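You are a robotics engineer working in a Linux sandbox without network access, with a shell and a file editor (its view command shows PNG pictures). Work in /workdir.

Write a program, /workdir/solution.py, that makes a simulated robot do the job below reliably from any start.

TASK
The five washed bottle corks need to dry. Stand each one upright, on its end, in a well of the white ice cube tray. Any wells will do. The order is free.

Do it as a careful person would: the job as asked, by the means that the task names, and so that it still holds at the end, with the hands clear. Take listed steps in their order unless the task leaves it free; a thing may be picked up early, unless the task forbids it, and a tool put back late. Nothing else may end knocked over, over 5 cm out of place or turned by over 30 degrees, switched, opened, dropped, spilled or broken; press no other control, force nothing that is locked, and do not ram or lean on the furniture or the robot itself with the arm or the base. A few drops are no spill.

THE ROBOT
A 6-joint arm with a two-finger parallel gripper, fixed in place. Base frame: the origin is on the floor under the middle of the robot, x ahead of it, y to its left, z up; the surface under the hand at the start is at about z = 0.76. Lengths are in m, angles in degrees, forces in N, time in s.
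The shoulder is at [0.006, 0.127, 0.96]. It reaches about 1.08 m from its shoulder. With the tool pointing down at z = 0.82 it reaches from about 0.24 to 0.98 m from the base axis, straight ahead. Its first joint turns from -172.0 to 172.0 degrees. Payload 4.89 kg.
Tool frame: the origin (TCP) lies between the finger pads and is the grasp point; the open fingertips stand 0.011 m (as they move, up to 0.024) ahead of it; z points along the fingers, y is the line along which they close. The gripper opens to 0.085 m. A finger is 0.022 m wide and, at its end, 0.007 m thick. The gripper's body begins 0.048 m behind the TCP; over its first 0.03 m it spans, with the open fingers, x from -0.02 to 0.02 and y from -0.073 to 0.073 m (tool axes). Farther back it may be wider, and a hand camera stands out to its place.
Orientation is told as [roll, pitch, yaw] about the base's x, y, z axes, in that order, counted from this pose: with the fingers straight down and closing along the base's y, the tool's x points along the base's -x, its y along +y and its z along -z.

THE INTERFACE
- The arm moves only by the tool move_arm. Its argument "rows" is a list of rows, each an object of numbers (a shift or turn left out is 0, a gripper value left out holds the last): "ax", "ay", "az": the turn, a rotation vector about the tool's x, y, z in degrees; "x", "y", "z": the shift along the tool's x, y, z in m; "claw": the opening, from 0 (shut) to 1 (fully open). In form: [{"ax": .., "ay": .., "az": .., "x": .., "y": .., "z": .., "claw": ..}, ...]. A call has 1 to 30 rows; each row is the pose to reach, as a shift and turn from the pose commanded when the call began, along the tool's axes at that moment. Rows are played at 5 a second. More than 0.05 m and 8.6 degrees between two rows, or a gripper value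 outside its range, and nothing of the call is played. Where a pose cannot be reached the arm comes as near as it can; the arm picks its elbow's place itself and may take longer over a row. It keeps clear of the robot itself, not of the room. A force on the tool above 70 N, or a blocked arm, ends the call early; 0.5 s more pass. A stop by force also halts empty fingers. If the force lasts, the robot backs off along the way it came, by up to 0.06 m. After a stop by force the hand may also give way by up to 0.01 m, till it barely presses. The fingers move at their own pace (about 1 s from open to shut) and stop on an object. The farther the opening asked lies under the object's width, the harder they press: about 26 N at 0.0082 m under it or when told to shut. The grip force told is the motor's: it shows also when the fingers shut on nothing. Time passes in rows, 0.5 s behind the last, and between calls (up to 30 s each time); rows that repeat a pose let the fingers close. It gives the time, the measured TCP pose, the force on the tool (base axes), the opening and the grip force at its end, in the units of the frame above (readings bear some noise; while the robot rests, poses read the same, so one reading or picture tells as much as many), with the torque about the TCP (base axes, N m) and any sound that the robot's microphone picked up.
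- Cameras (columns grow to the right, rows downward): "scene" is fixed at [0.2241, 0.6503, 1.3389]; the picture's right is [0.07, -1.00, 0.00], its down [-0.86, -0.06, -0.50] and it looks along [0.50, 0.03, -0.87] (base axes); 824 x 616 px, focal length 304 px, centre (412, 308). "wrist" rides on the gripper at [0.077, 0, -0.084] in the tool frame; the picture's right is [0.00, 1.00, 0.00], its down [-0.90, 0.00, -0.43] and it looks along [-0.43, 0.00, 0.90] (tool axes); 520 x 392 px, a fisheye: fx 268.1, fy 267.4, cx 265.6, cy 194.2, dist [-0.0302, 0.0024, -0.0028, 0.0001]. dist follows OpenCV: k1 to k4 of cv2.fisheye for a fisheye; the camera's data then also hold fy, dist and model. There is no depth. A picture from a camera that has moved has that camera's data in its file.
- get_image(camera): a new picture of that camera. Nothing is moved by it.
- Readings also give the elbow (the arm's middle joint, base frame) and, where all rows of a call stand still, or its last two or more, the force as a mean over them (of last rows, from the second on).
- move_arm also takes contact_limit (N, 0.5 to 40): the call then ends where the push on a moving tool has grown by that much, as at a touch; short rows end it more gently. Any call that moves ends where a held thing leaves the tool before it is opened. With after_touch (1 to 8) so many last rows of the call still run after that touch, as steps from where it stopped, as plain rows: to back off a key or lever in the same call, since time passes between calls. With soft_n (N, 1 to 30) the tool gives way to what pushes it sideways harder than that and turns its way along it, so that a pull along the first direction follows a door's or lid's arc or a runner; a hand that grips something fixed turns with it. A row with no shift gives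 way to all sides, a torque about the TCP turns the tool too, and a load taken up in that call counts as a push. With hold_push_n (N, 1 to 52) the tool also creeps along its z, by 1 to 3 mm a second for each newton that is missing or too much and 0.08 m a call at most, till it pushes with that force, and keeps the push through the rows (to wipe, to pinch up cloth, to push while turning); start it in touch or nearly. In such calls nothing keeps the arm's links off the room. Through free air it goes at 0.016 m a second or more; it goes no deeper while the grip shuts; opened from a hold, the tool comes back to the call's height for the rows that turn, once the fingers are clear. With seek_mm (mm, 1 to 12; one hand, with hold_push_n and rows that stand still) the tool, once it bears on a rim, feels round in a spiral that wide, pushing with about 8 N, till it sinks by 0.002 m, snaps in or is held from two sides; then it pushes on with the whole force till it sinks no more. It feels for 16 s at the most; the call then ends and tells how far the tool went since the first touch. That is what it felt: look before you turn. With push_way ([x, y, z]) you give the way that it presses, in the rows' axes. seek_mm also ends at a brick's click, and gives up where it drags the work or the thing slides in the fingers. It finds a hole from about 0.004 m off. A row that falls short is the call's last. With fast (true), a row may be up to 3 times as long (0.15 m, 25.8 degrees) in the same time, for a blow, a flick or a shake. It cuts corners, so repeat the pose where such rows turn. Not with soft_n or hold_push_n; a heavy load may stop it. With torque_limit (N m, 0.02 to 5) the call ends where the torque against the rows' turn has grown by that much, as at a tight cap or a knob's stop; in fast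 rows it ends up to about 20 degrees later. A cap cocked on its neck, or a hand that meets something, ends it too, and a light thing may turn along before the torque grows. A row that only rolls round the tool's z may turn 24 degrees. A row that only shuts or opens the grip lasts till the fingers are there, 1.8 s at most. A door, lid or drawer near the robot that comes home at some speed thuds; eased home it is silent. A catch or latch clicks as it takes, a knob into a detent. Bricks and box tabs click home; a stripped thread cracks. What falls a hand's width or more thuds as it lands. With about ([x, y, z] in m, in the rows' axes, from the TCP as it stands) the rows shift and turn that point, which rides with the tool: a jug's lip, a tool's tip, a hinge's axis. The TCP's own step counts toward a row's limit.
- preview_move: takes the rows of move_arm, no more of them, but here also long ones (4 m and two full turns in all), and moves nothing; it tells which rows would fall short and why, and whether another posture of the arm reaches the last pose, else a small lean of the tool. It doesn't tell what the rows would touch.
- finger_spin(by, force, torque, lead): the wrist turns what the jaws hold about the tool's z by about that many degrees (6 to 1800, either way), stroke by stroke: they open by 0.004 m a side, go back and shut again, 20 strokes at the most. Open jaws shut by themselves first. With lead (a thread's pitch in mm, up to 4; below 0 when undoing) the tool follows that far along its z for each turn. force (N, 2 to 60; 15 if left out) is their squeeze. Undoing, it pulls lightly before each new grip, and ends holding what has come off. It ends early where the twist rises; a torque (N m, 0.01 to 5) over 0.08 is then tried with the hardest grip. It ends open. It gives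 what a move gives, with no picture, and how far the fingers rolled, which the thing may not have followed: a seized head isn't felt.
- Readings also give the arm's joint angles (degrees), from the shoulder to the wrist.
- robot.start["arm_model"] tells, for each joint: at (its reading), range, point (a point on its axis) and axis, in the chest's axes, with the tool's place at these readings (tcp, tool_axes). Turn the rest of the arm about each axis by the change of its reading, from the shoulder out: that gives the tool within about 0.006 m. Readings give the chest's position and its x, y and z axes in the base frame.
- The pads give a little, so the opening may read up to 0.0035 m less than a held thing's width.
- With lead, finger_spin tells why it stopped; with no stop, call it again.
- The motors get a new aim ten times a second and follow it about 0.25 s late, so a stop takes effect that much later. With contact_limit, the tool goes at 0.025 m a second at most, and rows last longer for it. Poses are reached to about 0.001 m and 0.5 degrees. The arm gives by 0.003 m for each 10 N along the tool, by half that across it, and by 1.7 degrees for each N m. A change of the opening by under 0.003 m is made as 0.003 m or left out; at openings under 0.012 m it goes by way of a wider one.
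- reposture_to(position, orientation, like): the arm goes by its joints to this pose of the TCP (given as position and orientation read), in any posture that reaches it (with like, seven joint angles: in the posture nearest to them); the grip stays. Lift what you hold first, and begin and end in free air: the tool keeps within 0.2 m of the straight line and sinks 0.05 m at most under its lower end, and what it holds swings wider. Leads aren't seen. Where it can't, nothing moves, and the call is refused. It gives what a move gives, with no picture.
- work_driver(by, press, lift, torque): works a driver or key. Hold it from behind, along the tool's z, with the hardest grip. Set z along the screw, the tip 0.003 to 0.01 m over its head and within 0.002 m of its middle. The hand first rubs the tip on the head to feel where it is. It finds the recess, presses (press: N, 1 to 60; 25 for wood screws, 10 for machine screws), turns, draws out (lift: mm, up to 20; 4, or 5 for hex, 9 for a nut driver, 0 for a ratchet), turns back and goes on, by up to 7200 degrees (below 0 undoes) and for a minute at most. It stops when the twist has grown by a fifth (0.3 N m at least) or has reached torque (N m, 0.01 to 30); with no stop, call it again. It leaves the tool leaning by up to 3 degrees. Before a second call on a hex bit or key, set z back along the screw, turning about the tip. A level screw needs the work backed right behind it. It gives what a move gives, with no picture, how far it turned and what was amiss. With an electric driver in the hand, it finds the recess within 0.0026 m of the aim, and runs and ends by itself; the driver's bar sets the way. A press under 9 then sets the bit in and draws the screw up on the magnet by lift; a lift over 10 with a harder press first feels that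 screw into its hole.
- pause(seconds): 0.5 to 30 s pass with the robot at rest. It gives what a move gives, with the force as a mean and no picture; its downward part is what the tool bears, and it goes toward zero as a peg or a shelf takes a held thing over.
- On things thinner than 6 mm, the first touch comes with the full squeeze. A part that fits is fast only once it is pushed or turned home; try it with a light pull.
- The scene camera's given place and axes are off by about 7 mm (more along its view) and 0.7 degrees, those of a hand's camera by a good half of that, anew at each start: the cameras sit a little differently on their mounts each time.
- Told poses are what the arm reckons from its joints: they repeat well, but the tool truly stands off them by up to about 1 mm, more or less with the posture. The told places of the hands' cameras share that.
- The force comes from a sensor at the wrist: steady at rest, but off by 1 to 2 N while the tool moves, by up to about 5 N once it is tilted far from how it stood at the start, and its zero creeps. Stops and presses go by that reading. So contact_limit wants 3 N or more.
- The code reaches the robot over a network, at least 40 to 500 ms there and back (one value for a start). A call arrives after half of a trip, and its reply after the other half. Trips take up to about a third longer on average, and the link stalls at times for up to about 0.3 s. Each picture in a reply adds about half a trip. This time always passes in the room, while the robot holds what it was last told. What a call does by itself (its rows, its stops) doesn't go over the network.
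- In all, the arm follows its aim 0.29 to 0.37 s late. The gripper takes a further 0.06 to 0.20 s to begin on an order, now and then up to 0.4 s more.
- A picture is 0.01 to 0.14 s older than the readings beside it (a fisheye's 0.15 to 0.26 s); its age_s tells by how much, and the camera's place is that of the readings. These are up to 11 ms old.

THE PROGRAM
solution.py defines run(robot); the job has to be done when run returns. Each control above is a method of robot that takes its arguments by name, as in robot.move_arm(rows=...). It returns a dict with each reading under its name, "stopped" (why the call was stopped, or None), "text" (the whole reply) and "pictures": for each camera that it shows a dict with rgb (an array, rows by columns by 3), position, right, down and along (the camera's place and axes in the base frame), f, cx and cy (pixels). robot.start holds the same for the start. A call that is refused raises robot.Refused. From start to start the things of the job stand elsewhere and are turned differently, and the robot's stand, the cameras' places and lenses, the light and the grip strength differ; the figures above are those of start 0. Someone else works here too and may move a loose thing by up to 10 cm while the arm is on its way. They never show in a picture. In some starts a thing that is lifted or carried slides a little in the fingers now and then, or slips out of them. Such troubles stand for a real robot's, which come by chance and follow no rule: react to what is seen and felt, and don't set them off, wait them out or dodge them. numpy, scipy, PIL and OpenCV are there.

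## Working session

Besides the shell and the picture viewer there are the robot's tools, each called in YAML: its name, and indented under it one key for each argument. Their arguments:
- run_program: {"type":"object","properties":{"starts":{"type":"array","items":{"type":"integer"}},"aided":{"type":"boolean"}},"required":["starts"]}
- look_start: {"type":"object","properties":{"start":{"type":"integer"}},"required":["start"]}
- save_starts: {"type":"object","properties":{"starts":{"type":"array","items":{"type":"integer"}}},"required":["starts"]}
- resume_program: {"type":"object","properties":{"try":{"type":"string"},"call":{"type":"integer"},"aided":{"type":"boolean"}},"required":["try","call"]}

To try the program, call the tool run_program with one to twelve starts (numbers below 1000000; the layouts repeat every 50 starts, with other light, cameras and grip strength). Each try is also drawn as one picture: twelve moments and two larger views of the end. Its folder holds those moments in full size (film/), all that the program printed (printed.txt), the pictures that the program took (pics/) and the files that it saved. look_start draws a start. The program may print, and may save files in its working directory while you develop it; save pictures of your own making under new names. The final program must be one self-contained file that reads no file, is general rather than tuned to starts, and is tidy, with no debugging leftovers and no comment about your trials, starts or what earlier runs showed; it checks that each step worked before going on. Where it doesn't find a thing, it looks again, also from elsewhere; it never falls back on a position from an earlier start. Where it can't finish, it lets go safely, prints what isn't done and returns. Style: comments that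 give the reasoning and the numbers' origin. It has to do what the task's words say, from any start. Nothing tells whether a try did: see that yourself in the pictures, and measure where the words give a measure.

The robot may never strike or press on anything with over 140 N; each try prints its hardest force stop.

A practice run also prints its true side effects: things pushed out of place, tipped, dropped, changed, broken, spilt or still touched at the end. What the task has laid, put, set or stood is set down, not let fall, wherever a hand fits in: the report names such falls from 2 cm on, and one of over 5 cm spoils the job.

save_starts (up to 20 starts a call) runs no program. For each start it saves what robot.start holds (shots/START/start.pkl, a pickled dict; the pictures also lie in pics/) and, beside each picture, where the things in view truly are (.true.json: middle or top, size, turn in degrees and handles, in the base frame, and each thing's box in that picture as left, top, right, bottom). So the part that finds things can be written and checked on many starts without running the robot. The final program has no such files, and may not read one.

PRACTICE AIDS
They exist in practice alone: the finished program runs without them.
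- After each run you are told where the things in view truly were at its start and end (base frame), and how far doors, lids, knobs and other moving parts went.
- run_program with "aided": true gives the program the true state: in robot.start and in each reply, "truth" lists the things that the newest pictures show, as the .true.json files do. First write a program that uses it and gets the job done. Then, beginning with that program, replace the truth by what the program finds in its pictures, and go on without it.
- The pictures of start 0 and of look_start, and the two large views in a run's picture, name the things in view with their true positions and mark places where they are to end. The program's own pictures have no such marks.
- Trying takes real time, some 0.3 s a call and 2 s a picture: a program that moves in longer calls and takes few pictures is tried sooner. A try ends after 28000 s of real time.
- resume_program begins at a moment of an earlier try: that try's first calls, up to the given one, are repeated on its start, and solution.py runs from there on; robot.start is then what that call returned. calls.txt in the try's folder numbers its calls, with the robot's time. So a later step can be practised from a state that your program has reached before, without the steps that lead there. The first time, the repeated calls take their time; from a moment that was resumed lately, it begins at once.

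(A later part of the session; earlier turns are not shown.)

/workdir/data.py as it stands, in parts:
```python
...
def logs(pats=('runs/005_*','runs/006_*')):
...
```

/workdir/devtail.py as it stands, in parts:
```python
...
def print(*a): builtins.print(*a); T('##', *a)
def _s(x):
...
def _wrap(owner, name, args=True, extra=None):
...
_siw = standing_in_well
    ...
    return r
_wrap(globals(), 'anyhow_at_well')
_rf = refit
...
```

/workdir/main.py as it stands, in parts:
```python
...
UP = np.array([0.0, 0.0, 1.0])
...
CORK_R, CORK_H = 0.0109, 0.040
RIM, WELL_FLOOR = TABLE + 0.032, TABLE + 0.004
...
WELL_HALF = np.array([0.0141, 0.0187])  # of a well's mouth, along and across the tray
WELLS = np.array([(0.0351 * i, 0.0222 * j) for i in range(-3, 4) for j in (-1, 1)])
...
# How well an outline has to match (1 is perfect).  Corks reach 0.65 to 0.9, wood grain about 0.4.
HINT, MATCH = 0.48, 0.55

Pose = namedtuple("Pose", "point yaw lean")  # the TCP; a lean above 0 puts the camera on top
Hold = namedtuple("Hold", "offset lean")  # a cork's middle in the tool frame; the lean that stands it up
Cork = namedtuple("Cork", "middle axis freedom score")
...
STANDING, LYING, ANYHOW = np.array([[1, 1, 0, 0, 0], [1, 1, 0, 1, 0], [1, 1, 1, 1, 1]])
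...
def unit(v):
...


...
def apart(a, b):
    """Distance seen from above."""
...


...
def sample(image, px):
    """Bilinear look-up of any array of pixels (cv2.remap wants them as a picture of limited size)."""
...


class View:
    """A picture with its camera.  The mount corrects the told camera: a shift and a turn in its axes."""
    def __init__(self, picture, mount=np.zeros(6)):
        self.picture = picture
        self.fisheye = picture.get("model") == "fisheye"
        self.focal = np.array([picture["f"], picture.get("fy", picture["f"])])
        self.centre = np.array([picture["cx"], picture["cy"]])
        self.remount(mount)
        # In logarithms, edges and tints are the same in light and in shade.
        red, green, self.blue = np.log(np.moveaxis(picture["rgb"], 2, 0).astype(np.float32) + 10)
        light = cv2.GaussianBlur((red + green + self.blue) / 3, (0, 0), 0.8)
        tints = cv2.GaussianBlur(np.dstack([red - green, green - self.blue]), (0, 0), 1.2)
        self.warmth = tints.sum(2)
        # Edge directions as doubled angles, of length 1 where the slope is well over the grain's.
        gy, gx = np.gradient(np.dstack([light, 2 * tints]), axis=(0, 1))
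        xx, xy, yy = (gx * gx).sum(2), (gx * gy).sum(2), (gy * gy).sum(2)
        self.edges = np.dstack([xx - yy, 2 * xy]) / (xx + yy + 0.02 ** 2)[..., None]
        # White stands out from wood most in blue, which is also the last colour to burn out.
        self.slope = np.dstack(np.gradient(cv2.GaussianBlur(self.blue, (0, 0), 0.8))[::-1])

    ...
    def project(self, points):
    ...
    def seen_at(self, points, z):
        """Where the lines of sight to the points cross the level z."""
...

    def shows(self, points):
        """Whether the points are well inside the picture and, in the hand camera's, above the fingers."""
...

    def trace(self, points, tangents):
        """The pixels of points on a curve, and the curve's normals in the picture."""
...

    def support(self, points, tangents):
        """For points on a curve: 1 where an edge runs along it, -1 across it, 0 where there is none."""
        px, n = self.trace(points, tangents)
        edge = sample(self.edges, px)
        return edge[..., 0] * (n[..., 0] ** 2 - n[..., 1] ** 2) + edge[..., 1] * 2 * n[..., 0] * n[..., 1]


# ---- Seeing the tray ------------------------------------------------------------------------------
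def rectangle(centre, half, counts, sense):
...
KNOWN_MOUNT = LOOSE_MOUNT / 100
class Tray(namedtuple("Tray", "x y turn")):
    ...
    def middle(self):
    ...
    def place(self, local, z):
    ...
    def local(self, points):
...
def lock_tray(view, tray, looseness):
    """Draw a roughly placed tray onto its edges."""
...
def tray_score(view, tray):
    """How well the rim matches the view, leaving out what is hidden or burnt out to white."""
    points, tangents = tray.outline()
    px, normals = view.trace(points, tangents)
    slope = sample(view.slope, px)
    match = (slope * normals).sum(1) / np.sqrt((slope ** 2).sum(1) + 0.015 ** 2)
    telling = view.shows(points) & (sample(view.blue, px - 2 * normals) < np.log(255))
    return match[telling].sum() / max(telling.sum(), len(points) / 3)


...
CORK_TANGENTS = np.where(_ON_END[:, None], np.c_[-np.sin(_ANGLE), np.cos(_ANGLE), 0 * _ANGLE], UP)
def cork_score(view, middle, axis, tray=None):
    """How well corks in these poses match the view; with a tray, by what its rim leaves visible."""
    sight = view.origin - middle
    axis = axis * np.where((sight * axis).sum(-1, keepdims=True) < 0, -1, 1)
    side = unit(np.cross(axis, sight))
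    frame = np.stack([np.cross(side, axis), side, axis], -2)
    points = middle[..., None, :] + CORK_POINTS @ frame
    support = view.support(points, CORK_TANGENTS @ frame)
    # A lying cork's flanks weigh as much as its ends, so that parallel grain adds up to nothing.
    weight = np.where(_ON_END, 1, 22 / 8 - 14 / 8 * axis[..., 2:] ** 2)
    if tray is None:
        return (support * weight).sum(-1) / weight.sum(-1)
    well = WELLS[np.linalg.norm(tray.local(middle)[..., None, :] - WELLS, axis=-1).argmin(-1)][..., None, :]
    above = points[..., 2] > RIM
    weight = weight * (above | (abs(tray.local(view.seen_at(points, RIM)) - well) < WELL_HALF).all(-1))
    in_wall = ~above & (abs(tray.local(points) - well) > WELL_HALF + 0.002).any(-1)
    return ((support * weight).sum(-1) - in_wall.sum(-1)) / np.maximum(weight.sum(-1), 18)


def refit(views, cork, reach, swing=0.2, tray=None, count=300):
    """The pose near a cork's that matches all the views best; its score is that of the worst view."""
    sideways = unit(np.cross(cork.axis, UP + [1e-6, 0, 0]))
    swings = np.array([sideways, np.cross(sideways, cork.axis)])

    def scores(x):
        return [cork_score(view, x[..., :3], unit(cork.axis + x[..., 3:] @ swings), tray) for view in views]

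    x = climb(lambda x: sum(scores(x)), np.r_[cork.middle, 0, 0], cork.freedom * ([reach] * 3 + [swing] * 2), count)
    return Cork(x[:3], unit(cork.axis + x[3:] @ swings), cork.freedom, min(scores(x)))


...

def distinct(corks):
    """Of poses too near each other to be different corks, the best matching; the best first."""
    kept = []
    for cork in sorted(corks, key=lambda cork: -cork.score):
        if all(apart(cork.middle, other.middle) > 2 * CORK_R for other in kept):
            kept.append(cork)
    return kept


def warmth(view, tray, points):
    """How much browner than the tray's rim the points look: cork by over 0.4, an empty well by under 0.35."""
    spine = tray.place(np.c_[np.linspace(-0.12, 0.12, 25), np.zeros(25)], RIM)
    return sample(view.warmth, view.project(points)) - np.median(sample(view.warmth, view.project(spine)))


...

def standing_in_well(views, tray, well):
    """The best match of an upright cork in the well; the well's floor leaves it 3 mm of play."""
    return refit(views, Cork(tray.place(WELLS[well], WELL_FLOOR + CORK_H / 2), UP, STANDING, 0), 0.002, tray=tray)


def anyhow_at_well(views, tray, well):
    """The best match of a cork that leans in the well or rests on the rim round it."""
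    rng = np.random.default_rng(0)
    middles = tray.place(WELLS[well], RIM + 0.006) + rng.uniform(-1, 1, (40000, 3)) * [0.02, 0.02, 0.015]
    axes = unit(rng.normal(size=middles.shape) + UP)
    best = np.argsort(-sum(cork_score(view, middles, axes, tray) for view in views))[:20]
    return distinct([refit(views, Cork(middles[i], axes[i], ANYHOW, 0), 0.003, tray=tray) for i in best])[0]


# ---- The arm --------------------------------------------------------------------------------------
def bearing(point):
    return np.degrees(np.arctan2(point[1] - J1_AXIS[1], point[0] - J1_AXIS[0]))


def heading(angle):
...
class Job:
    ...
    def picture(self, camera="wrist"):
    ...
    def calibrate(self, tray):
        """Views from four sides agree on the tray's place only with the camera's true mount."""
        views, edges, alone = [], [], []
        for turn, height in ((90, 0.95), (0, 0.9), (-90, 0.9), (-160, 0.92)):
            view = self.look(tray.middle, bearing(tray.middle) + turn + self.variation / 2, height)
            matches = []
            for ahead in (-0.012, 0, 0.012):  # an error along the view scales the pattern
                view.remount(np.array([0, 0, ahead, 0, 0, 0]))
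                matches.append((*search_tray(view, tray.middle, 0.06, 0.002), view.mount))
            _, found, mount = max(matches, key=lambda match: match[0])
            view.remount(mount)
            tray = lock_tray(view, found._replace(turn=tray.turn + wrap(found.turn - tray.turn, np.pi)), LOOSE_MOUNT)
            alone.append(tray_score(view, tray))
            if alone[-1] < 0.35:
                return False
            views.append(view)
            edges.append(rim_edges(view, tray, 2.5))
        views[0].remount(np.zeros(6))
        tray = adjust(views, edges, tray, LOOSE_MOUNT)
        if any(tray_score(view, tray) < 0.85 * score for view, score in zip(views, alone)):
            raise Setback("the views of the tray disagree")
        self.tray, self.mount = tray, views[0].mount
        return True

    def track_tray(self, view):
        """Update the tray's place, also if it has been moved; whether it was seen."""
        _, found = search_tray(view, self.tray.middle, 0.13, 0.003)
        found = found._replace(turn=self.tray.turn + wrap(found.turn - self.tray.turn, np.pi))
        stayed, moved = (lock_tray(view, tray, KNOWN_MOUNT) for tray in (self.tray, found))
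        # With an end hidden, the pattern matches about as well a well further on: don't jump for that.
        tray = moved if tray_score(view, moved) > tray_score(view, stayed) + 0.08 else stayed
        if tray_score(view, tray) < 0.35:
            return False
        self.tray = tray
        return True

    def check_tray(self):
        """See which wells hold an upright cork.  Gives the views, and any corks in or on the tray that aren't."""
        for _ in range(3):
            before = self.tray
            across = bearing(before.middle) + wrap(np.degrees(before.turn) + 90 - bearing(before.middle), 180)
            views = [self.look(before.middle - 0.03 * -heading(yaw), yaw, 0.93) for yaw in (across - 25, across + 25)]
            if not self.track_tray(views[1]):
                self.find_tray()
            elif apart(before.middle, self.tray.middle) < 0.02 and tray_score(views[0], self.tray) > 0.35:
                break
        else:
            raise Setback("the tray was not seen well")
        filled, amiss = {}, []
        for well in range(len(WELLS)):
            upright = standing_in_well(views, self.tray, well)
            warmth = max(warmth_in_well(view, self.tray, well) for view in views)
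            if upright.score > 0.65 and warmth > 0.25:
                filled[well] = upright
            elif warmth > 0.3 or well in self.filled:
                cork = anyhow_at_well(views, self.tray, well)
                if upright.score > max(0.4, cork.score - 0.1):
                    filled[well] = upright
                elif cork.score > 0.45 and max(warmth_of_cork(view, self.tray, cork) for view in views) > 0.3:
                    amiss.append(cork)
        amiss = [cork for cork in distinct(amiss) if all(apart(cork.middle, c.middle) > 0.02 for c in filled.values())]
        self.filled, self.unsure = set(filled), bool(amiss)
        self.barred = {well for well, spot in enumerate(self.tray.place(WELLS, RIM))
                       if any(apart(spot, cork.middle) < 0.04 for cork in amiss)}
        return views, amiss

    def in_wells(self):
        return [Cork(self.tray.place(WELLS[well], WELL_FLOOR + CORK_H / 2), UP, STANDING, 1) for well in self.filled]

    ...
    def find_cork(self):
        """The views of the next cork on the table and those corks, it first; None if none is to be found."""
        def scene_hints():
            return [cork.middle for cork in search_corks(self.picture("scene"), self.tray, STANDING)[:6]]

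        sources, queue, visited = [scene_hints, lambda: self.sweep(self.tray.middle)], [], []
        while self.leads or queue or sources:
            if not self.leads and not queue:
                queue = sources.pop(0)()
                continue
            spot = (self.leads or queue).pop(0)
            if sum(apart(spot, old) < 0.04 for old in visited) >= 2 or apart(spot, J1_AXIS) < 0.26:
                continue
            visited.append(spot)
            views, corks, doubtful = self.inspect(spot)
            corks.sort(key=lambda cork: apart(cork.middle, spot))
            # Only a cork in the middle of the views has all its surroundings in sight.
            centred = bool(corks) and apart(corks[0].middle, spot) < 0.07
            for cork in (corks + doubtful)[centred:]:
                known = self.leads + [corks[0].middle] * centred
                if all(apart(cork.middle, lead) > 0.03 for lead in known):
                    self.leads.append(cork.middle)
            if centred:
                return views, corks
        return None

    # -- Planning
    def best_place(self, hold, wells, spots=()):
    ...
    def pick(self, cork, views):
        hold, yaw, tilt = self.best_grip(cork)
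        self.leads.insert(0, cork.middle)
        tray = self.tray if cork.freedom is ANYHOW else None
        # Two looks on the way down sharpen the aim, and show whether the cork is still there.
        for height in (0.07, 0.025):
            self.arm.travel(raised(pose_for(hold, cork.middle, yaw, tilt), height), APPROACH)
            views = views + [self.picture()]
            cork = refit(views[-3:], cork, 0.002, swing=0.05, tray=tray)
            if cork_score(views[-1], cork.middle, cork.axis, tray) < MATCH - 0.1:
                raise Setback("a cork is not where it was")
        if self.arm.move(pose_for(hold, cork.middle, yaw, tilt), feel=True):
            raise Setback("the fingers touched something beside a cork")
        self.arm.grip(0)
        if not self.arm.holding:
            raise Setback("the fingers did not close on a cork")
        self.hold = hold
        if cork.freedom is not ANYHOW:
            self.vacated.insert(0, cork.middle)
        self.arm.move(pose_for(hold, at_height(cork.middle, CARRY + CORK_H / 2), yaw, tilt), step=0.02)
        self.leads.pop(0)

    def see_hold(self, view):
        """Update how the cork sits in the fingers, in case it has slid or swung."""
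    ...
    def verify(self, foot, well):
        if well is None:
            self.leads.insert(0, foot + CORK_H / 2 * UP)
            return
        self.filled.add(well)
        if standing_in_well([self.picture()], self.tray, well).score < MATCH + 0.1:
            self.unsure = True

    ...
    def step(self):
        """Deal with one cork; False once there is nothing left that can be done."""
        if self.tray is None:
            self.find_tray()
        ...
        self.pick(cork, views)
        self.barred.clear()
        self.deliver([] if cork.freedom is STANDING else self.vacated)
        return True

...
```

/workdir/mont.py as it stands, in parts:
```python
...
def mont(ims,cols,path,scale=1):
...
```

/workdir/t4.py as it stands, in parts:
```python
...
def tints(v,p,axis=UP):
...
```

```bash
cd /workdir && sed -i 's/centred = bool(corks) and apart(corks\[0\].middle, spot) < 0.07/centred = int(bool(corks) and apart(corks[0].middle, spot) < 0.07)/' main.py && cat main.py devtail.py > solution.py; grep -v TRUE runs/008_start29/trace.txt | cut -c1-250 | tail -32
```

```text
  mv#9 4 t21 [0.4226, 0.5859, 0.8995] [0.0, -0.1, 58.3] j6 -11.2 w 0.0852 F   
  pic 4 wrist
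  mv#11 3 t23 [0.4226, 0.5861, 0.9257] [0.0, -0.1, 58.3] j6 -11.2 w 0.0852 F   
  mv#12 19 t28 [0.4224, 0.5852, 0.9247] [0.0, -0.2, -31.7] j6 78.7 w 0.0852 F   
  mv#13 3 t29 [0.4214, 0.5847, 0.8994] [-0.2, 0.3, -32.2] j6 79.1 w 0.0852 F   
  pic 5 wrist
  mv#15 3 t31 [0.4213, 0.5845, 0.9257] [-0.2, 0.3, -32.2] j6 79.1 w 0.0852 F   
  mv#16 16 t35 [0.4201, 0.5815, 0.9198] [0.4, 0.3, -101.5] j6 148.5 w 0.0852 F   
  pic 6 wrist
calibrate () -> True ('(0.419, 0.586, 0.079)', '[0.0026 -0.0005 -0.0073 0.0021 -0.0052 -0.0013]') 2.4s
  pic 7 scene
  mv#19 5 t39 [0.42, 0.5817, 0.9902] [-0.1, 0.2, -101.5] j6 148.4 w 0.0852 F   
  mv#20 27 t45 [0.2639, 0.3676, 0.99] [0.1, -0.1, 31.0] j6 11.3 w 0.0852 F   
  pic 8 wrist
  mv#22 14 t49 [0.2639, 0.3677, 0.9901] [0.2, -0.1, 90.7] j6 -48.4 w 0.0852 F   
  pic 9 wrist
inspect ([0.2639 0.3676 0.7800]) -> ((V8, V9), (C([0.4729 0.4134 0.7800] t0 S 0.69), C([0.2709 0.3737 0.7800] t0 S 0.69)), (C([0.4740 0.4120 0.7800] t0 S 0.72), C([0.2730 0.2555 0.7800] t0 S 0.70), C([0.2721 0.3736 0.7800] t0 S 0.68), C([0.2486 0.256
## Traceback (most recent call last):
  File "solution.py", line 977, in run
    try: j.run()
         ~~~~~^^
  File "solution.py", line 907, in run
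    if self.setbacks > 12 or not self.step():
                                 ~~~~~~~~~^^
  File "solution.py", line 890, in step
    found = found or self.find_cork()
                     ~~~~~~~~~~~~~~^^
  File "solution.py", line 724, in find_cork
    for cork in (corks + doubtful)[centred:]:
                ~~~~~~~~~~~~~~~~~~^^^^^^^^^^
TypeError: slice indices must be integers or None or have an __index__ method
```

run_program:
  starts: [0,29]
  aided: true

```text
start 0: the program ran to its end; ended at 470 s after 202 calls; force stops 0; side effects: none; picture: runs/009_start0/film.png
truly, at the start (base frame, m): cork middle [0.791, 0.547, 0.78], turned -138.0 degrees; ice cube tray middle [0.284, 0.653, 0.776], turned -36.0 degrees; cork middle [0.49, 0.6, 0.78], turned 62.0 degrees; cork middle [0.665, 0.375, 0.78], turned -6.0 degrees; cork middle [0.567, 0.578, 0.78], turned -71.0 degrees; cork middle [0.373, 0.453, 0.78], turned 138.0 degrees
truly, at the end (base frame, m): cork middle [0.185, 0.697, 0.784], turned -94.0 degrees; ice cube tray middle [0.284, 0.653, 0.776], turned -36.0 degrees; cork middle [0.355, 0.631, 0.784], turned 162.0 degrees; cork middle [0.297, 0.67, 0.784], turned -14.0 degrees; cork middle [0.299, 0.614, 0.784], turned -73.0 degrees; cork middle [0.356, 0.573, 0.784], turned 131.0 degrees; spoon middle [0.27, 0.91, 0.764], turned 0.0 degrees; round loaf middle [0.5, 0.9, 0.812], turned -90.0 degrees; breakfast bowl middle [0.27, 1.03, 0.792], turned 23.0 degrees
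Setback: the cork slipped out of the fingers.
Setback: a cork is not where it was.
Setback: the hand cannot get at a cork.
Setback: the hand cannot get at a cork.
Setback: the hand cannot get at a cork.
Setback: a cork is not where it was.
Setback: the hand cannot get at a cork.
All five corks stand upright in wells of the tray.

start 29: the program ran to its end; ended at 282 s after 134 calls; force stops 0; side effects: none; picture: runs/009_start29/film.png
truly, at the start (base frame, m): cork middle [0.761, 0.446, 0.78], turned -116.0 degrees; ice cube tray middle [0.419, 0.586, 0.776], turned 4.0 degrees; cork middle [0.668, 0.446, 0.78], turned 114.0 degrees; cork middle [0.68, 0.581, 0.78], turned 47.0 degrees; cork middle [0.271, 0.372, 0.78], turned 98.0 degrees; cork middle [0.473, 0.412, 0.78], turned 163.0 degrees
truly, at the end (base frame, m): cork middle [0.318, 0.555, 0.784], turned -90.0 degrees; ice cube tray middle [0.421, 0.586, 0.776], turned 4.0 degrees; cork middle [0.349, 0.602, 0.784], turned 138.0 degrees; cork middle [0.68, 0.581, 0.78], turned 47.0 degrees; cork middle [0.313, 0.599, 0.784], turned 114.0 degrees; cork middle [0.384, 0.604, 0.784], turned 176.0 degrees
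Traceback (most recent call last):
  File "solution.py", line 977, in run
    try: j.run()
         ~~~~~^^
  File "solution.py", line 907, in run
    if self.setbacks > 12 or not self.step():
                                 ~~~~~~~~~^^
  File "solution.py", line 890, in step
    found = found or self.find_cork()
                     ~~~~~~~~~~~~~~^^
  File "solution.py", line 725, in find_cork
    known = self.leads + [corks[0].middle] * centred
                          ~~~~~^^^
IndexError: list index out of range
```

```bash
cd /workdir && grep -v -e TRUE -e '  pic' -e ' mv#' runs/009_start0/trace.txt | cut -c1-330 | sed 's/0\.\([0-9]\{3\}\)[0-9]/.\1/g' | head -90
```

```text
calibrate () -> True ('(0.284, 0.654, 2.502)', '[.003 .001 -.010 -.005 -.002 -.011]') 2.4s
inspect ([.778 .547 .780]) -> ((V8, V9), (C([.791 .547 .780] t0 S 0.74)), (C([.568 .582 .780] t0 S 0.88), C([.792 .547 .780] t0 S 0.85)))  1.5s
best_grip (C([.791 .547 .780] t0 S 0.74)) -> (([-.007 .000 .034], 15), 190, 0)  0.2s
  close (V8, V9, V10) C([.792 .547 .780] t0 S 0.73) 0.86
  close (V9, V10, V11) C([.792 .547 .780] t0 S 0.73) 0.73
see_hold (V12) -> None ([-.007 .000 .034], 15) 0.0s
track_tray (V12) -> True ('(0.284, 0.652, 2.502)', '0.96') 0.2s
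lower ([.185 .697 .764], 233.334) -> True  0.0s
  well 13 (V13) C([.185 .697 .784] t0 S 0.88) [0.7] [0.88]
verify ([.185 .697 .764], 13) -> None  0.0s
inspect ([.568 .582 .780]) -> ((V14, V15), (C([.490 .601 .780] t0 S 0.84), C([.567 .578 .780] t0 S 0.80)), (C([.490 .601 .780] t0 S 0.85), C([.372 .456 .780] t0 S 0.82), C([.567 .578 .780] t0 S 0.80)))  1.2s
best_grip (C([.567 .578 .780] t0 S 0.80)) -> (([-.000 .000 .033], 0), 40, 0)  0.1s
  close (V14, V15, V16) C([.567 .578 .780] t0 S 0.78) 0.89
  close (V15, V16, V17) C([.567 .578 .780] t0 S 0.78) 0.81
## Setback: the cork slipped out of the fingers.
track_tray (V19) -> True ('(0.284, 0.654, 2.501)', '0.99') 0.2s
  well 0 (V18, V19) C([.380 .612 .784] t0 S 0.15) [0.22 0.31] [0.21 0.15]
anyhow_at_well ((V18, V19), 0) -> C([.376 .608 .795] t69 A 0.71)  1.1s
  well 7 (V18, V19) C([.267 .636 .784] t0 S 0.29) [0.3  0.31] [0.6  0.29]
anyhow_at_well ((V18, V19), 7) -> C([.270 .638 .792] t90 A 0.71)  1.2s
  well 8 (V18, V19) C([.266 .692 .784] t0 S 0.17) [0.29 0.31] [0.47 0.17]
anyhow_at_well ((V18, V19), 8) -> C([.269 .686 .803] t69 A 0.66)  1.2s
  well 9 (V18, V19) C([.244 .654 .784] t0 S 0.39) [0.3  0.34] [0.64 0.39]
anyhow_at_well ((V18, V19), 9) -> C([.246 .656 .795] t90 A 0.66)  1.2s
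  well 10 (V18, V19) C([.242 .715 .784] t0 S 0.04) [0.25 0.32] [0.23 0.04]
anyhow_at_well ((V18, V19), 10) -> C([.242 .707 .799] t70 A 0.70)  1.1s
  well 11 (V18, V19) C([.217 .674 .784] t0 S 0.22) [0.31 0.34] [0.56 0.22]
anyhow_at_well ((V18, V19), 11) -> C([.190 .693 .807] t14 A 0.65)  1.2s
  well 13 (V18, V19) C([.185 .699 .784] t0 S 0.76) [0.66 0.71] [0.83 0.76]
check_tray () -> ((V18, V19), (C([.242 .707 .799] t70 A 0.70))) {13} 7.6s
best_grip (C([.242 .707 .799] t70 A 0.70)) -> (([-.001 .000 .027], 49.531), 230.177, -69.531)  0.6s
  close (V18, V19, V20) C([.242 .709 .797] t70 A 0.33) 0.33
## Setback: a cork is not where it was.
track_tray (V22) -> True ('(0.284, 0.654, 2.501)', '0.98') 0.2s
  well 0 (V21, V22) C([.383 .612 .784] t0 S 0.15) [0.27 0.36] [0.15 0.15]
anyhow_at_well ((V21, V22), 0) -> C([.373 .608 .801] t70 A 0.70)  1.2s
  well 1 (V21, V22) C([.355 .577 .784] t0 S 0.04) [0.25 0.34] [0.2  0.04]
anyhow_at_well ((V21, V22), 1) -> C([.342 .571 .808] t89 A 0.67)  1.1s
  well 3 (V21, V22) C([.327 .595 .784] t0 S 0.06) [0.14 0.3 ] [0.06 0.12]
anyhow_at_well ((V21, V22), 3) -> C([.322 .595 .798] t79 A 0.71)  1.2s
  well 6 (V21, V22) C([.295 .670 .784] t0 S 0.38) [0.32 0.3 ] [0.38 0.44]
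anyhow_at_well ((V21, V22), 6) -> C([.293 .670 .797] t69 A 0.71)  1.2s
  well 7 (V21, V22) C([.267 .637 .784] t0 S 0.27) [0.32 0.34] [0.6  0.27]
anyhow_at_well ((V21, V22), 7) -> C([.270 .638 .793] t90 A 0.70)  1.2s
  well 8 (V21, V22) C([.269 .696 .784] t0 S 0.17) [0.33 0.38] [0.51 0.17]
anyhow_at_well ((V21, V22), 8) -> C([.269 .688 .795] t69 A 0.74)  1.1s
  well 9 (V21, V22) C([.243 .654 .784] t0 S 0.47) [0.32 0.4 ] [0.63 0.47]
anyhow_at_well ((V21, V22), 9) -> C([.240 .647 .802] t88 A 0.66)  1.2s
  well 10 (V21, V22) C([.242 .716 .784] t0 S 0.05) [0.29 0.38] [0.23 0.05]
anyhow_at_well ((V21, V22), 10) -> C([.237 .709 .798] t73 A 0.70)  1.1s
  well 11 (V21, V22) C([.216 .675 .784] t0 S 0.28) [0.33 0.39] [0.55 0.28]
anyhow_at_well ((V21, V22), 11) -> C([.190 .694 .804] t12 A 0.71)  1.2s
  well 12 (V21, V22) C([.214 .736 .784] t0 S 0.08) [0.28 0.32] [0.22 0.08]
anyhow_at_well ((V21, V22), 12) -> C([.213 .729 .797] t71 A 0.77)  1.1s
  well 13 (V21, V22) C([.185 .699 .784] t0 S 0.76) [0.69 0.74] [0.83 0.76]
check_tray () -> ((V21, V22), (C([.213 .729 .797] t71 A 0.77), C([.269 .688 .795] t69 A 0.74), C([.322 .595 .798] t79 A 0.71), C([.270 .638 .793] t90 A 0.70), C([.373 .608 .801] t70 A 0.70), C([.237 .709 .798] t73 A 0.70), C([.240 .647 .802] t88 A 0.66))) {13} 12.4s
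## Setback: the hand cannot get at a cork.
track_tray (V24) -> True ('(0.284, 0.654, 2.502)', '0.98') 0.2s
  well 0 (V23, V24) C([.381 .611 .784] t0 S 0.11) [0.22 0.35] [0.18 0.11]
anyhow_at_well ((V23, V24), 0) -> C([.376 .608 .795] t70 A 0.72)  1.2s
  well 1 (V23, V24) C([.356 .577 .784] t0 S 0.11) [0.21 0.33] [0.15 0.11]
anyhow_at_well ((V23, V24), 1) -> C([.349 .574 .799] t80 A 0.71)  1.2s
  well 6 (V23, V24) C([.297 .675 .784] t0 S 0.34) [0.26 0.31] [0.5  0.34]
anyhow_at_well ((V23, V24), 6) -> C([.293 .670 .796] t69 A 0.74)  1.3s
  well 7 (V23, V24) C([.270 .638 .784] t0 S 0.38) [0.27 0.32] [0.39 0.38]
anyhow_at_well ((V23, V24), 7) -> C([.270 .638 .795] t90 A 0.68)  1.2s
  well 8 (V23, V24) C([.266 .691 .784] t0 S 0.13) [0.27 0.36] [0.52 0.13]
anyhow_at_well ((V23, V24), 8) -> C([.269 .688 .795] t69 A 0.72)  1.2s
  well 9 (V23, V24) C([.244 .654 .784] t0 S 0.47) [0.28 0.4 ] [0.68 0.47]
anyhow_at_well ((V23, V24), 9) -> C([.246 .655 .797] t90 A 0.64)  1.1s
  well 10 (V23, V24) C([.239 .712 .784] t0 S 0.05) [0.23 0.36] [0.26 0.05]
anyhow_at_well ((V23, V24), 10) -> C([.246 .708 .812] t69 A 0.71)  1.2s
  well 11 (V23, V24) C([.217 .675 .784] t0 S 0.32) [0.27 0.38] [0.54 0.32]
anyhow_at_well ((V23, V24), 11) -> C([.220 .675 .804] t80 A 0.66)  1.2s
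  well 12 (V23, V24) C([.215 .736 .784] t0 S 0.18) [0.21 0.33] [0.18 0.19]
anyhow_at_well ((V23, V24), 12) -> C([.214 .728 .799] t71 A 0.77)  1.1s
  well 13 (V23, V24) C([.186 .699 .784] t0 S 0.77) [0.64 0.75] [0.86 0.77]
check_tray () -> ((V23, V24), (C([.214 .728 .799] t71 A 0.77), C([.269 .688 .795] t69 A 0.72), C([.376 .608 .795] t70 A 0.72), C([.246 .708 .812] t69 A 0.71), C([.349 .574 .799] t80 A 0.71), C([.220 .675 .804] t80 A 0.66), C([.246 .655 .797] t90 A 0.64))) {13} 11.3s
## Setback: the hand cannot get at a cork.
track_tray (V26) -> True ('(0.284, 0.654, 2.501)', '0.98') 0.2s
  well 0 (V25, V26) C([.383 .612 .784] t0 S 0.10) [0.31 0.35] [0.1  0.15]
anyhow_at_well ((V25, V26), 0) -> C([.373 .608 .801] t70 A 0.73)  1.3s
  well 1 (V25, V26) C([.355 .577 .784] t0 S 0.03) [0.28 0.32] [0.21 0.03]
anyhow_at_well ((V25, V26), 1) -> C([.349 .574 .799] t80 A 0.68)  1.2s
  well 6 (V25, V26) C([.295 .671 .784] t0 S 0.34) [0.35 0.29] [0.43 0.34]
anyhow_at_well ((V25, V26), 6) -> C([.296 .673 .790] t79 A 0.77)  1.3s
  well 7 (V25, V26) C([.271 .635 .784] t0 S 0.19) [0.35 0.32] [0.19 0.51]
anyhow_at_well ((V25, V26), 7) -> C([.270 .638 .793] t90 A 0.71)  1.3s
  well 8 (V25, V26) C([.266 .691 .784] t0 S 0.13) [0.36 0.36] [0.44 0.13]
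anyhow_at_well ((V25, V26), 8) -> C([.270 .688 .795] t69 A 0.69)  1.3s
```

```bash
cd /workdir && ls runs/009_start0/pics | head -8; ls runs/009_start0/pics | wc -l; cat runs/009_start0/pics/$(ls runs/009_start0/pics | sed -n 7p) | head -30; grep -v -e TRUE -e '  pic' -e ' mv#' runs/009_start29/trace.txt | cut -c1-300 | sed 's/0\.\([0-9]\{3\}\)[0-9]/.\1/g' | head -44
```

```text
000_scene.json
000_scene.png
000_wrist.json
000_wrist.png
001_scene.json
001_scene.png
005_wrist.json
005_wrist.png
128
{"position": [0.2558, 0.5754, 1.0742], "right": [-0.947, 0.3212, 0.0065], "down": [0.293, 0.8551, 0.4276], "along": [0.1318, 0.4069, -0.904], "f": 268.1, "cx": 265.6, "cy": 194.2, "fy": 267.4, "dist": [-0.0302, 0.0024, -0.0028, 0.0001], "model": "fisheye", "age_s": 0.24}calibrate () -> True ('(0.420, 0.586, 0.079)', '[.002 -.000 -.007 .001 -.003 -.000]') 2.4s
inspect ([.264 .367 .780]) -> ((V8, V9), (C([.271 .373 .780] t0 S 0.70), C([.473 .413 .780] t0 S 0.67)), (C([.270 .373 .780] t0 S 0.70), C([.474 .412 .780] t0 S 0.70), C([.249 .256 .780] t0 S 0.69)))  1.8s
best_grip (C([.271 .373 .780] t0 S 0.70)) -> (([-.000 .000 .033], 0), 80, 0)  0.1s
  close (V8, V9, V10) C([.271 .373 .780] t0 S 0.70) 0.71
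  close (V9, V10, V11) C([.271 .373 .780] t0 S 0.48) 0.48
see_hold (V12) -> None ([-.000 .000 .033], 0) 0.0s
track_tray (V12) -> True ('(0.419, 0.587, 0.077)', '0.88') 0.2s
lower ([.312 .600 .764], 94.532) -> True  0.0s
  well 1 (V13) C([.312 .598 .784] t0 S 0.66) [0.25] [0.66]
verify ([.312 .600 .764], 1) -> None  0.0s
inspect ([.473 .413 .780]) -> ((V14, V15), (C([.472 .413 .780] t0 S 0.74), C([.667 .447 .780] t0 S 0.67)), (C([.472 .413 .780] t0 S 0.75), C([.666 .447 .780] t0 S 0.71)))  1.4s
best_grip (C([.472 .413 .780] t0 S 0.74)) -> (([-.000 .000 .033], 0), 80, 0)  0.1s
  close (V14, V15, V16) C([.472 .413 .780] t0 S 0.66) 0.66
  close (V15, V16, V17) C([.472 .413 .780] t0 S 0.53) 0.53
see_hold (V18) -> None ([-.000 .000 .033], 0) 0.0s
track_tray (V18) -> True ('(0.419, 0.586, 0.078)', '0.86') 0.2s
lower ([.382 .605 .764], 94.421) -> True  0.0s
  well 5 (V19) C([.382 .603 .784] t0 S 0.64) [0.25] [0.64]
verify ([.382 .605 .764], 5) -> None  0.0s
track_tray (V21) -> True ('(0.420, 0.586, 0.079)', '0.89') 0.2s
  well 1 (V20, V21) C([.312 .598 .784] t0 S 0.36) [0.31 0.28] [0.42 0.36]
anyhow_at_well ((V20, V21), 1) -> C([.305 .597 .795] t63 A 0.46)  1.2s
anyhow_at_well ((V20, V21), 5) -> C([.382 .609 .783] t14 A 0.56)  1.1s
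check_tray () -> ((V20, V21), ()) set() 2.8s
inspect ([.249 .256 .780]) -> ((V22, V23), (), ())  1.4s
inspect ([.667 .447 .780]) -> ((V24, V25), (C([.761 .447 .780] t0 S 0.68), C([.668 .447 .780] t0 S 0.65)), (C([.761 .447 .780] t0 S 0.72), C([.667 .447 .780] t0 S 0.66)))  1.3s
best_grip (C([.668 .447 .780] t0 S 0.65)) -> (([-.000 .000 .033], 0), 70, 0)  0.1s
  close (V24, V25, V26) C([.667 .447 .780] t0 S 0.66) 0.72
  close (V25, V26, V27) C([.667 .447 .780] t0 S 0.53) 0.53
see_hold (V28) -> None ([-.000 .000 .033], 0) 0.0s
track_tray (V28) -> True ('(0.420, 0.587, 0.078)', '0.89') 0.2s
lower ([.312 .600 .764], 94.499) -> False  0.0s
see_hold (V29) -> None ([-.000 .000 .033], 0) 0.0s
track_tray (V29) -> True ('(0.419, 0.587, 0.078)', '0.88') 0.2s
lower ([.347 .603 .764], 94.494) -> True  0.0s
  well 3 (V30) C([.350 .602 .784] t0 S 0.75) [0.32] [0.75]
verify ([.347 .603 .764], 3) -> None  0.0s
inspect ([.761 .447 .780]) -> ((V31, V32), (C([.760 .446 .780] t0 S 0.68)), (C([.760 .446 .780] t0 S 0.71)))  1.4s
best_grip (C([.760 .446 .780] t0 S 0.68)) -> (([-.000 .000 .033], 0), 70, 0)  0.1s
  close (V31, V32, V33) C([.761 .446 .780] t0 S 0.66) 0.76
  close (V32, V33, V34) C([.760 .446 .780] t0 S 0.60) 0.60
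see_hold (V35) -> None ([-.000 .000 .033], 0) 0.0s
track_tray (V35) -> True ('(0.421, 0.587, 0.078)', '0.40') 0.2s
lower ([.317 .556 .764], 94.463) -> True  0.0s
```

```bash
cd /workdir && cat > runpics.py <<'EOF'
import glob, json, re, numpy as np
from PIL import Image
def pics(run):
    """picture number (as in the trace) -> picture dict"""
    out={}
    fs=[f for f in sorted(glob.glob(f'runs/{run}/pics/*.png')) if '/000_' not in f]
    fs.sort(key=lambda f:int(f.split('/')[-1].split('_')[0]))
    for n,f in enumerate(fs,1):
        d=json.load(open(f[:-4]+'.json')); d['rgb']=np.array(Image.open(f).convert('RGB')); out[n]=d
    return out
def truths(run):
    out={};n=0;cur=None
    for l in open(f'runs/{run}/trace.txt'):
        if l.startswith('  pic'): n=int(l.split()[1]); out[n]=cur
        if 'TRUE' in l:
            cur=[(a,np.array(b.split(),float),float(c)) for a,b,c in re.findall(r'(\w)\[([^\]]*)\]/([-\d.]+)',l)]; out[n]=cur
    return out
def mount(run):
    for l in open(f'runs/{run}/trace.txt'):
        if l.startswith('calibrate') and 'True' in l: return np.array(re.findall(r"'\[(.*?)\]'",l)[0].split(),float)
if __name__=='__main__':
    import sys; from mont import mont
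    P=pics(sys.argv[1]); mont([P[int(n)]['rgb'] for n in sys.argv[2:]],3,'my/a.png')
EOF
python runpics.py 009_start29 11 13 19 20 21 35; python -c "
from runpics import *; from mont import mont
P=pics('009_start0'); mont([P[n]['rgb'] for n in (23,24,len(P))],3,'my/b.png')"
```

```text
(no output)
```

View /workdir/my/a.png

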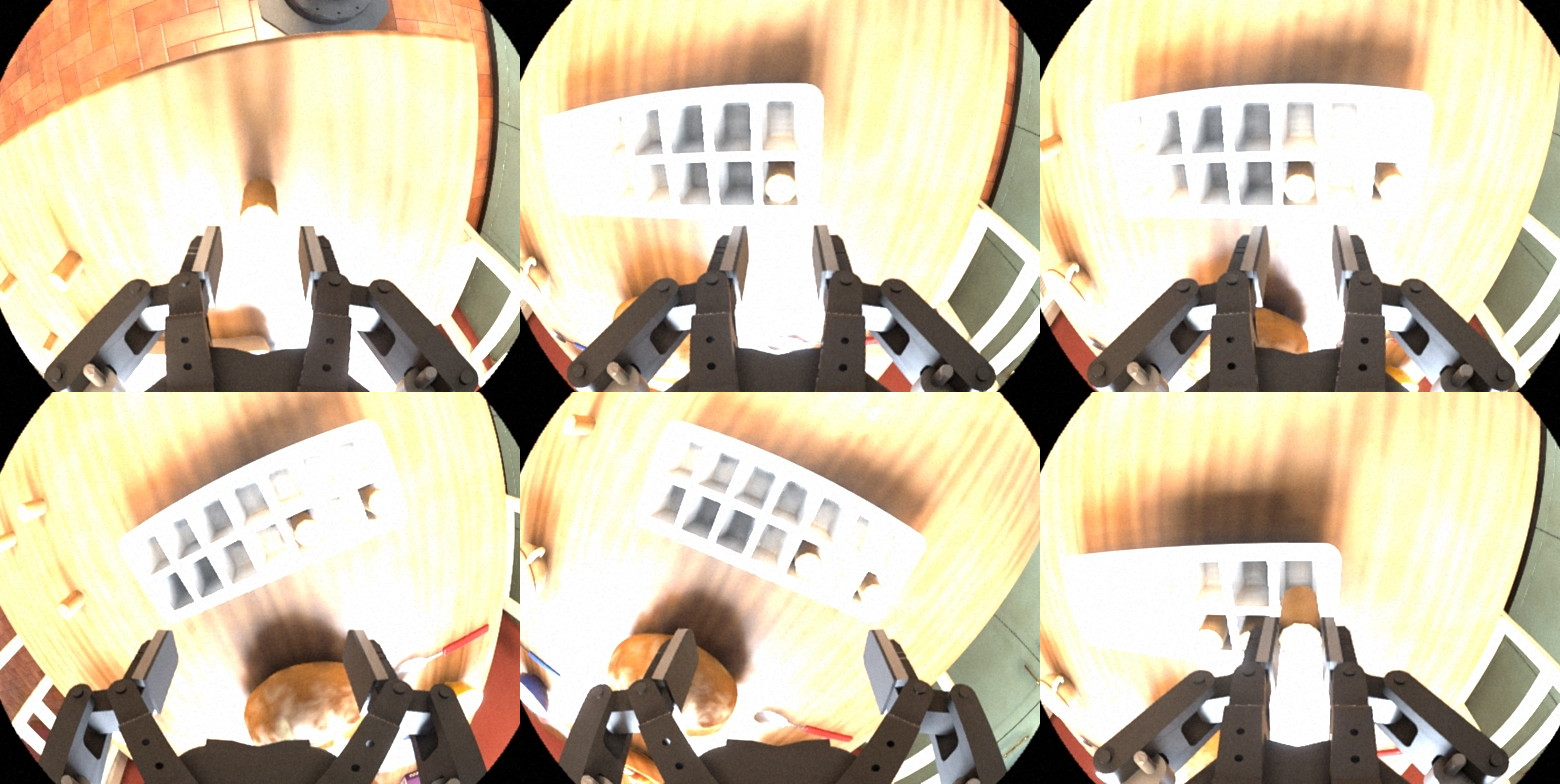

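View /workdir/my/b.png

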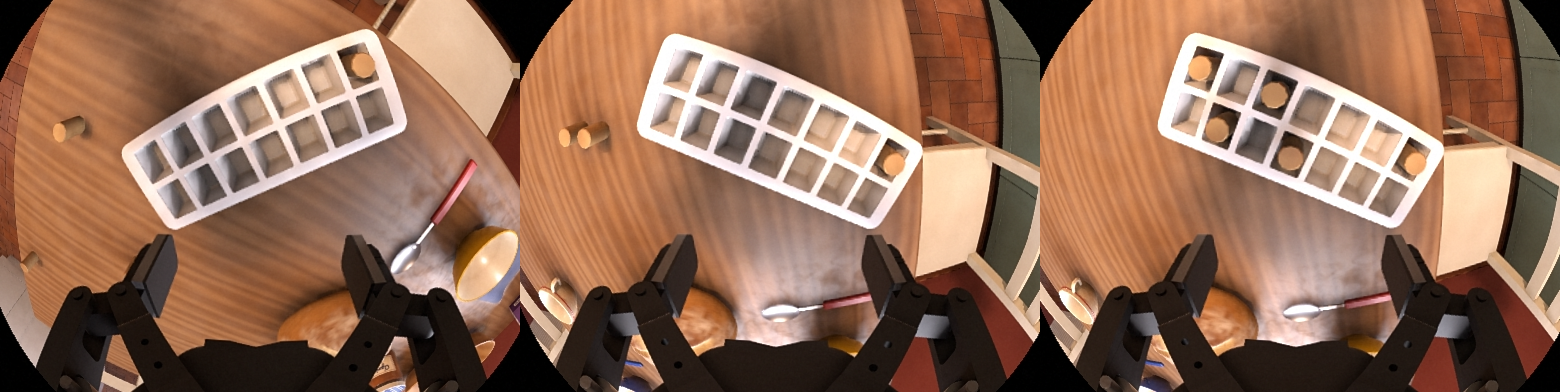

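```bash
cd /workdir && python - <<'EOF'
s=open('main.py').read()
s=s.replace('''        self.warmth = tints.sum(2)
''','''        self.warmth = tints.sum(2)
        self.unburnt = cv2.dilate((picture["rgb"].min(2) < 243).astype(np.float32), np.ones((3, 3)))
''')
old=s[s.index('    def support(self'):s.index('# ---- Seeing the tray')]
s=s.replace(old,'''
''')
old=s[s.index('    support = view.support(points'):s.index('def refit')]
new='''    px, n = view.trace(points, CORK_TANGENTS @ frame)
    # 1 where an edge runs along the outline, -1 across it, 0 where there is none.
    edge = sample(view.edges, px)
    support = edge[..., 0] * (n[..., 0] ** 2 - n[..., 1] ** 2) + edge[..., 1] * 2 * n[..., 0] * n[..., 1]
    # A lying cork's flanks weigh as much as its ends, so that parallel grain adds up to nothing.
    weight = np.where(_ON_END, 1, 22 / 8 - 14 / 8 * axis[..., 2:] ** 2)
    least = 0.7 * weight.sum(-1)  # a mere scrap of outline proves little
    weight = weight * sample(view.unburnt, px)
    if tray is not None:
        well = WELLS[np.linalg.norm(tray.local(middle)[..., None, :] - WELLS, axis=-1).argmin(-1)][..., None, :]
        above = points[..., 2] > RIM
        visible = above | (abs(tray.local(view.seen_at(points, RIM)) - well) < WELL_HALF).all(-1)
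        in_wall = ~above & (abs(tray.local(points) - well) > WELL_HALF + 0.002).any(-1)
        support, weight, least = np.where(in_wall, -1, support), np.where(in_wall, 1, weight * visible), 0.75 * least
    return (support * weight).sum(-1) / np.maximum(weight.sum(-1), least)


'''
s=s.replace(old,new)
s=s.replace("telling = view.shows(points) & (sample(view.blue, px - 2 * normals) < np.log(255))","telling = view.shows(points) & (sample(view.unburnt, px) > 0.5)")
open('main.py','w').write(s)
EOF
cat > u5.py <<'EOF'
import time,pickle,sys
from main import *; from data import *; import runpics as rp
M=pickle.load(open('my/mounts.pkl','rb'))
LL={**logs(),**{100+s:L for s,L in logs(('runs/007_*',)).items()}}
D=[]
for s,L in LL.items():
    for i,(tag,c,T,r) in enumerate(L):
        if tag not in('placed','lying','calib') or (s<100 and i%3): continue
        D.append((s,i,c,M[s],[(k['name'][0],np.array(k['centre']),k['tilt'] if k['name']=='cork' else k['yaw']) for k in T if k['name'] in('cork','ice cube tray')]))
for s,run in((200,'009_start0'),(229,'009_start29')):
    P=rp.pics(run);TT=rp.truths(run);m=rp.mount(run)
    for n,c in P.items():
        if c.get('model') and c['position'][2]<1.03 and c['position'][2]>.965: D.append((s,n,c,m,TT[n]))
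out=[]
g=WELL_HALF*np.mgrid[-.9:.9:11j,-.9:.9:13j].reshape(2,-1).T
for s,i,c,m,T in D:
    t=[k for k in T if k[0]=='i']
    if not t: continue
    v=View(c,m); tray=Tray(*t[0][1][:2],np.radians(t[0][2]))
    if not v.shows(tray.place(WELLS,RIM)).all(): continue
    tray=lock_tray(v,tray,KNOWN_MOUNT)
    K=[k for k in T if k[0]=='c']
    W=sample(v.warmth,v.project(tray.place(WELLS[:,None]+g,RIM)))
    E=[np.percentile(W,p,axis=1) for p in(80,92)]; E=[e-np.sort(e)[7] for e in E]
    for w in range(14):
        mm=tray.place(WELLS[w],WELL_FLOOR+.02)
        k=min(K,key=lambda k:np.linalg.norm(k[1]-mm)); d=np.linalg.norm(k[1]-mm)
        st=0 if d>.018 else 1 if k[2]%180<8 else 2
        out.append((st,standing_in_well([v],tray,w).score,E[0][w],E[1][w],s,i,w))
o=np.array(out); np.set_printoptions(suppress=True,linewidth=150)
for st in range(3):
  for ov in(0,1):
    f=o[(o[:,0]==st)&((o[:,4]%100==29)==ov)]; print('state',st,'over',ov,len(f))
    if len(f):
      for j,n in((1,'U'),(2,'e80'),(3,'e92')): print('  ',n,np.percentile(f[:,j],[0,1,5,50,95,99,100]).round(2))
f=o[o[:,0]==0]; print(f[np.argsort(-f[:,3])[:10]].round(2))
f=o[o[:,0]==1]; print(f[np.argsort(f[:,3])[:6]].round(2))
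EOF
python u5.py
```

```text
state 0 over 0 297
   U [-0.02  0.05  0.09  0.26  0.6   0.65  0.71]
   e80 [-0.25 -0.21 -0.16 -0.01  0.05  0.09  0.23]
   e92 [-0.24 -0.22 -0.17 -0.01  0.06  0.17  0.34]
state 0 over 1 94
   U [-0.09 -0.02  0.    0.17  0.52  0.54  0.54]
   e80 [-0.11 -0.09 -0.07 -0.    0.06  0.06  0.08]
   e92 [-0.12 -0.11 -0.09 -0.    0.07  0.09  0.09]
state 1 over 0 35
   U [0.74 0.74 0.76 0.83 0.87 0.9  0.92]
   e80 [0.25 0.25 0.26 0.37 0.42 0.45 0.47]
   e92 [0.25 0.25 0.27 0.41 0.49 0.53 0.55]
state 1 over 1 10
   U [0.49 0.49 0.51 0.61 0.72 0.75 0.75]
   e80 [0.09 0.09 0.09 0.18 0.26 0.29 0.3 ]
   e92 [0.12 0.13 0.16 0.31 0.39 0.4  0.41]
state 2 over 0 4
   U [0.46 0.47 0.47 0.55 0.58 0.58 0.58]
   e80 [0.35 0.36 0.36 0.4  0.55 0.57 0.57]
   e92 [0.36 0.36 0.36 0.42 0.53 0.55 0.55]
state 2 over 1 8
   U [0.29 0.29 0.3  0.41 0.68 0.73 0.74]
   e80 [0.27 0.27 0.29 0.4  0.52 0.53 0.54]
   e92 [0.36 0.36 0.37 0.51 0.58 0.59 0.59]
[[  0.     0.32  -0.1    0.34 122.     8.     7.  ]
 [  0.     0.46  -0.01   0.29 122.     7.     7.  ]
 [  0.     0.09   0.23   0.21 122.     8.     5.  ]
 [  0.     0.11   0.17   0.17 122.     7.     5.  ]
 [  0.     0.32   0.09   0.1  136.     0.     2.  ]
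 [  0.     0.33   0.09   0.1  136.     0.     1.  ]
 [  0.     0.49   0.07   0.09 136.     0.     3.  ]
 [  0.     0.22   0.06   0.09 229.    19.    11.  ]
 [  0.     0.17   0.09   0.09 136.     0.     0.  ]
 [  0.     0.43   0.06   0.09 229.    19.     4.  ]]
[[  1.     0.59   0.09   0.12 129.     4.     3.  ]
 [  1.     0.66   0.15   0.21 229.    21.     5.  ]
 [  1.     0.57   0.09   0.22 129.     7.     3.  ]
 [  1.     0.75   0.17   0.24 129.     6.     3.  ]
 [  1.     0.86   0.26   0.25 200.    62.     8.  ]
 [  1.     0.8    0.27   0.26 200.    60.    11.  ]]
```

```bash
cd /workdir && python - <<'EOF'
s=open('main.py').read()
old=s[s.index('def warmth(view'):s.index('def standing_in_well')]
new='''def warmth_of_wells(view, tray):
    """How brown each well looks, and how brown an empty one may: most wells are always empty."""
    mouths = WELLS[:, None] + WELL_HALF * np.mgrid[-0.9:0.9:11j, -0.9:0.9:13j].reshape(2, -1).T
    warmth = np.percentile(sample(view.warmth, view.project(tray.place(mouths, RIM))), 92, axis=1)
    return warmth, np.sort(warmth)[len(WELLS) // 2]


def warmth_of_cork(view, middle, axis):
    line = middle[..., None, :] + np.linspace(-0.4, 0.4, 7)[:, None] * CORK_H * axis[..., None, :]
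    return np.sort(sample(view.warmth, view.project(line)))[..., -3]


'''
s=s.replace(old,new)
old=s[s.index('def anyhow_at_well'):s.index('# ---- The arm')]
new='''def anyhow_at_well(views, tray, well):
    """The best match of a cork that leans in the well or rests on the rim round it; None if there is none."""
    rng = np.random.default_rng(0)
    middles = tray.place(WELLS[well], RIM + 0.006) + rng.uniform(-1, 1, (100000, 3)) * [0.022, 0.022, 0.015]
    axes = unit(rng.normal(size=middles.shape) + UP)
    # A well's mouth has much the outline of a lying cork, but not its colour.
    brown = np.all([warmth_of_cork(view, middles, axes) > warmth_of_wells(view, tray)[1] + BROWNER for view in views], 0)
    middles, axes = middles[brown], axes[brown]
    best = np.argsort(-sum(cork_score(view, middles, axes, tray) for view in views))[:20]
    corks = distinct([refit(views, Cork(middles[i], axes[i], ANYHOW, 0), 0.002, tray=tray) for i in best])
    return corks[0] if corks and corks[0].score > MATCH else None


'''
s=s.replace(old,new)
s=s.replace('''HINT, MATCH = 0.48, 0.55
''','''HINT, MATCH = 0.48, 0.55
BROWNER = 0.13  # in log(red / blue): a cork exceeds the typical well by 0.2 or more, an empty well by under 0.1
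''')
old=s[s.index('        filled, amiss = {}, []'):s.index('    def in_wells')]
new='''        warm = np.any([warmth > usual + BROWNER for warmth, usual in (warmth_of_wells(v, self.tray) for v in views)], 0)
        filled, amiss = {}, []
        for well in np.flatnonzero(warm):
            upright = standing_in_well(views, self.tray, well)
            other = None if upright.score > MATCH + 0.15 else anyhow_at_well(views, self.tray, well)
            # With three more ways to fit, another pose has to match clearly better to be believed.
            if other and other.score > upright.score + 0.15 and np.linalg.norm(ends(other) - ends(upright)) > 0.008:
                amiss.append(other)
            elif upright.score > MATCH - 0.15:
                filled[well] = upright
        amiss = [cork for cork in distinct(amiss) if all(apart(cork.middle, c.middle) > 0.02 for c in filled.values())]
        self.filled, self.barred, self.unsure = set(filled), set(np.flatnonzero(warm)), bool(amiss)
        return views, amiss

'''
s=s.replace(old,new)
s=s.replace('np.linalg.norm(ends(other) - ends(upright))','np.linalg.norm(top_of(other) - top_of(upright))')
s=s.replace('''def distinct(corks):''','''def top_of(cork):
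    return cork.middle + np.copysign(CORK_H / 2, cork.axis[2]) * cork.axis


def distinct(corks):''')
old=s[s.index('            # Only a cork in the middle of the views'):s.index('        return None\n\n    # -- Planning')]
new='''            for cork in corks + doubtful:
                if all(apart(cork.middle, lead) > 0.03 for lead in self.leads):
                    self.leads.append(cork.middle)
            # Only a cork in the middle of the views has all its surroundings in sight.
            if corks and apart(corks[0].middle, spot) < 0.07:
                return views, corks
'''
s=s.replace(old,new)
s=s.replace("        self.leads.insert(0, cork.middle)\n        tray = self.tray if","        tray = self.tray if")
s=s.replace("        self.leads.pop(0)\n\n    def see_hold","        self.leads = [lead for lead in self.leads if apart(lead, cork.middle) > 0.02]\n\n    def see_hold")
s=s.replace("        self.barred.clear()\n","")
s=s.replace("if tray_score(view, tray) < 0.35:","if tray_score(view, tray) < 0.28:").replace("tray_score(views[0], self.tray) > 0.35","tray_score(views[0], self.tray) > 0.28").replace("if alone[-1] < 0.35","if alone[-1] < 0.28")
s=s.replace("before.middle - 0.03 * -heading(yaw)","before.middle + 0.02 * heading(yaw)")
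s=s.replace(".score < MATCH + 0.1:\n            self.unsure",".score < MATCH + 0.05:\n            self.unsure")
open('main.py','w').write(s)
d=open('devtail.py').read()
old=d[d.index('def standing_in_well'):d.index("_wrap(globals(), 'anyhow")]
d=d.replace(old,'''def standing_in_well(views, tray, well):
    r = _siw(views, tray, well); w = [a[well] - b for a, b in (warmth_of_wells(v, tray) for v in views)]
    T('  well', well, _s(views), _s(r), np.round(w, 2), np.round([cork_score(v, r.middle, UP, tray) for v in views], 2))
    return r
''')
open('devtail.py','w').write(d)
EOF
cat > tr.sh <<'EOF'
#!/bin/bash
grep -v -e TRUE -e '  pic' -e ' mv#' runs/$1/trace.txt | cut -c1-${2:-260} | sed 's/0\.\([0-9]\{3\}\)[0-9]/.\1/g'
EOF
chmod +x tr.sh; cat main.py devtail.py > solution.py; python -c "import solution"; rm -f trace.txt
```

```text
(no output)
```

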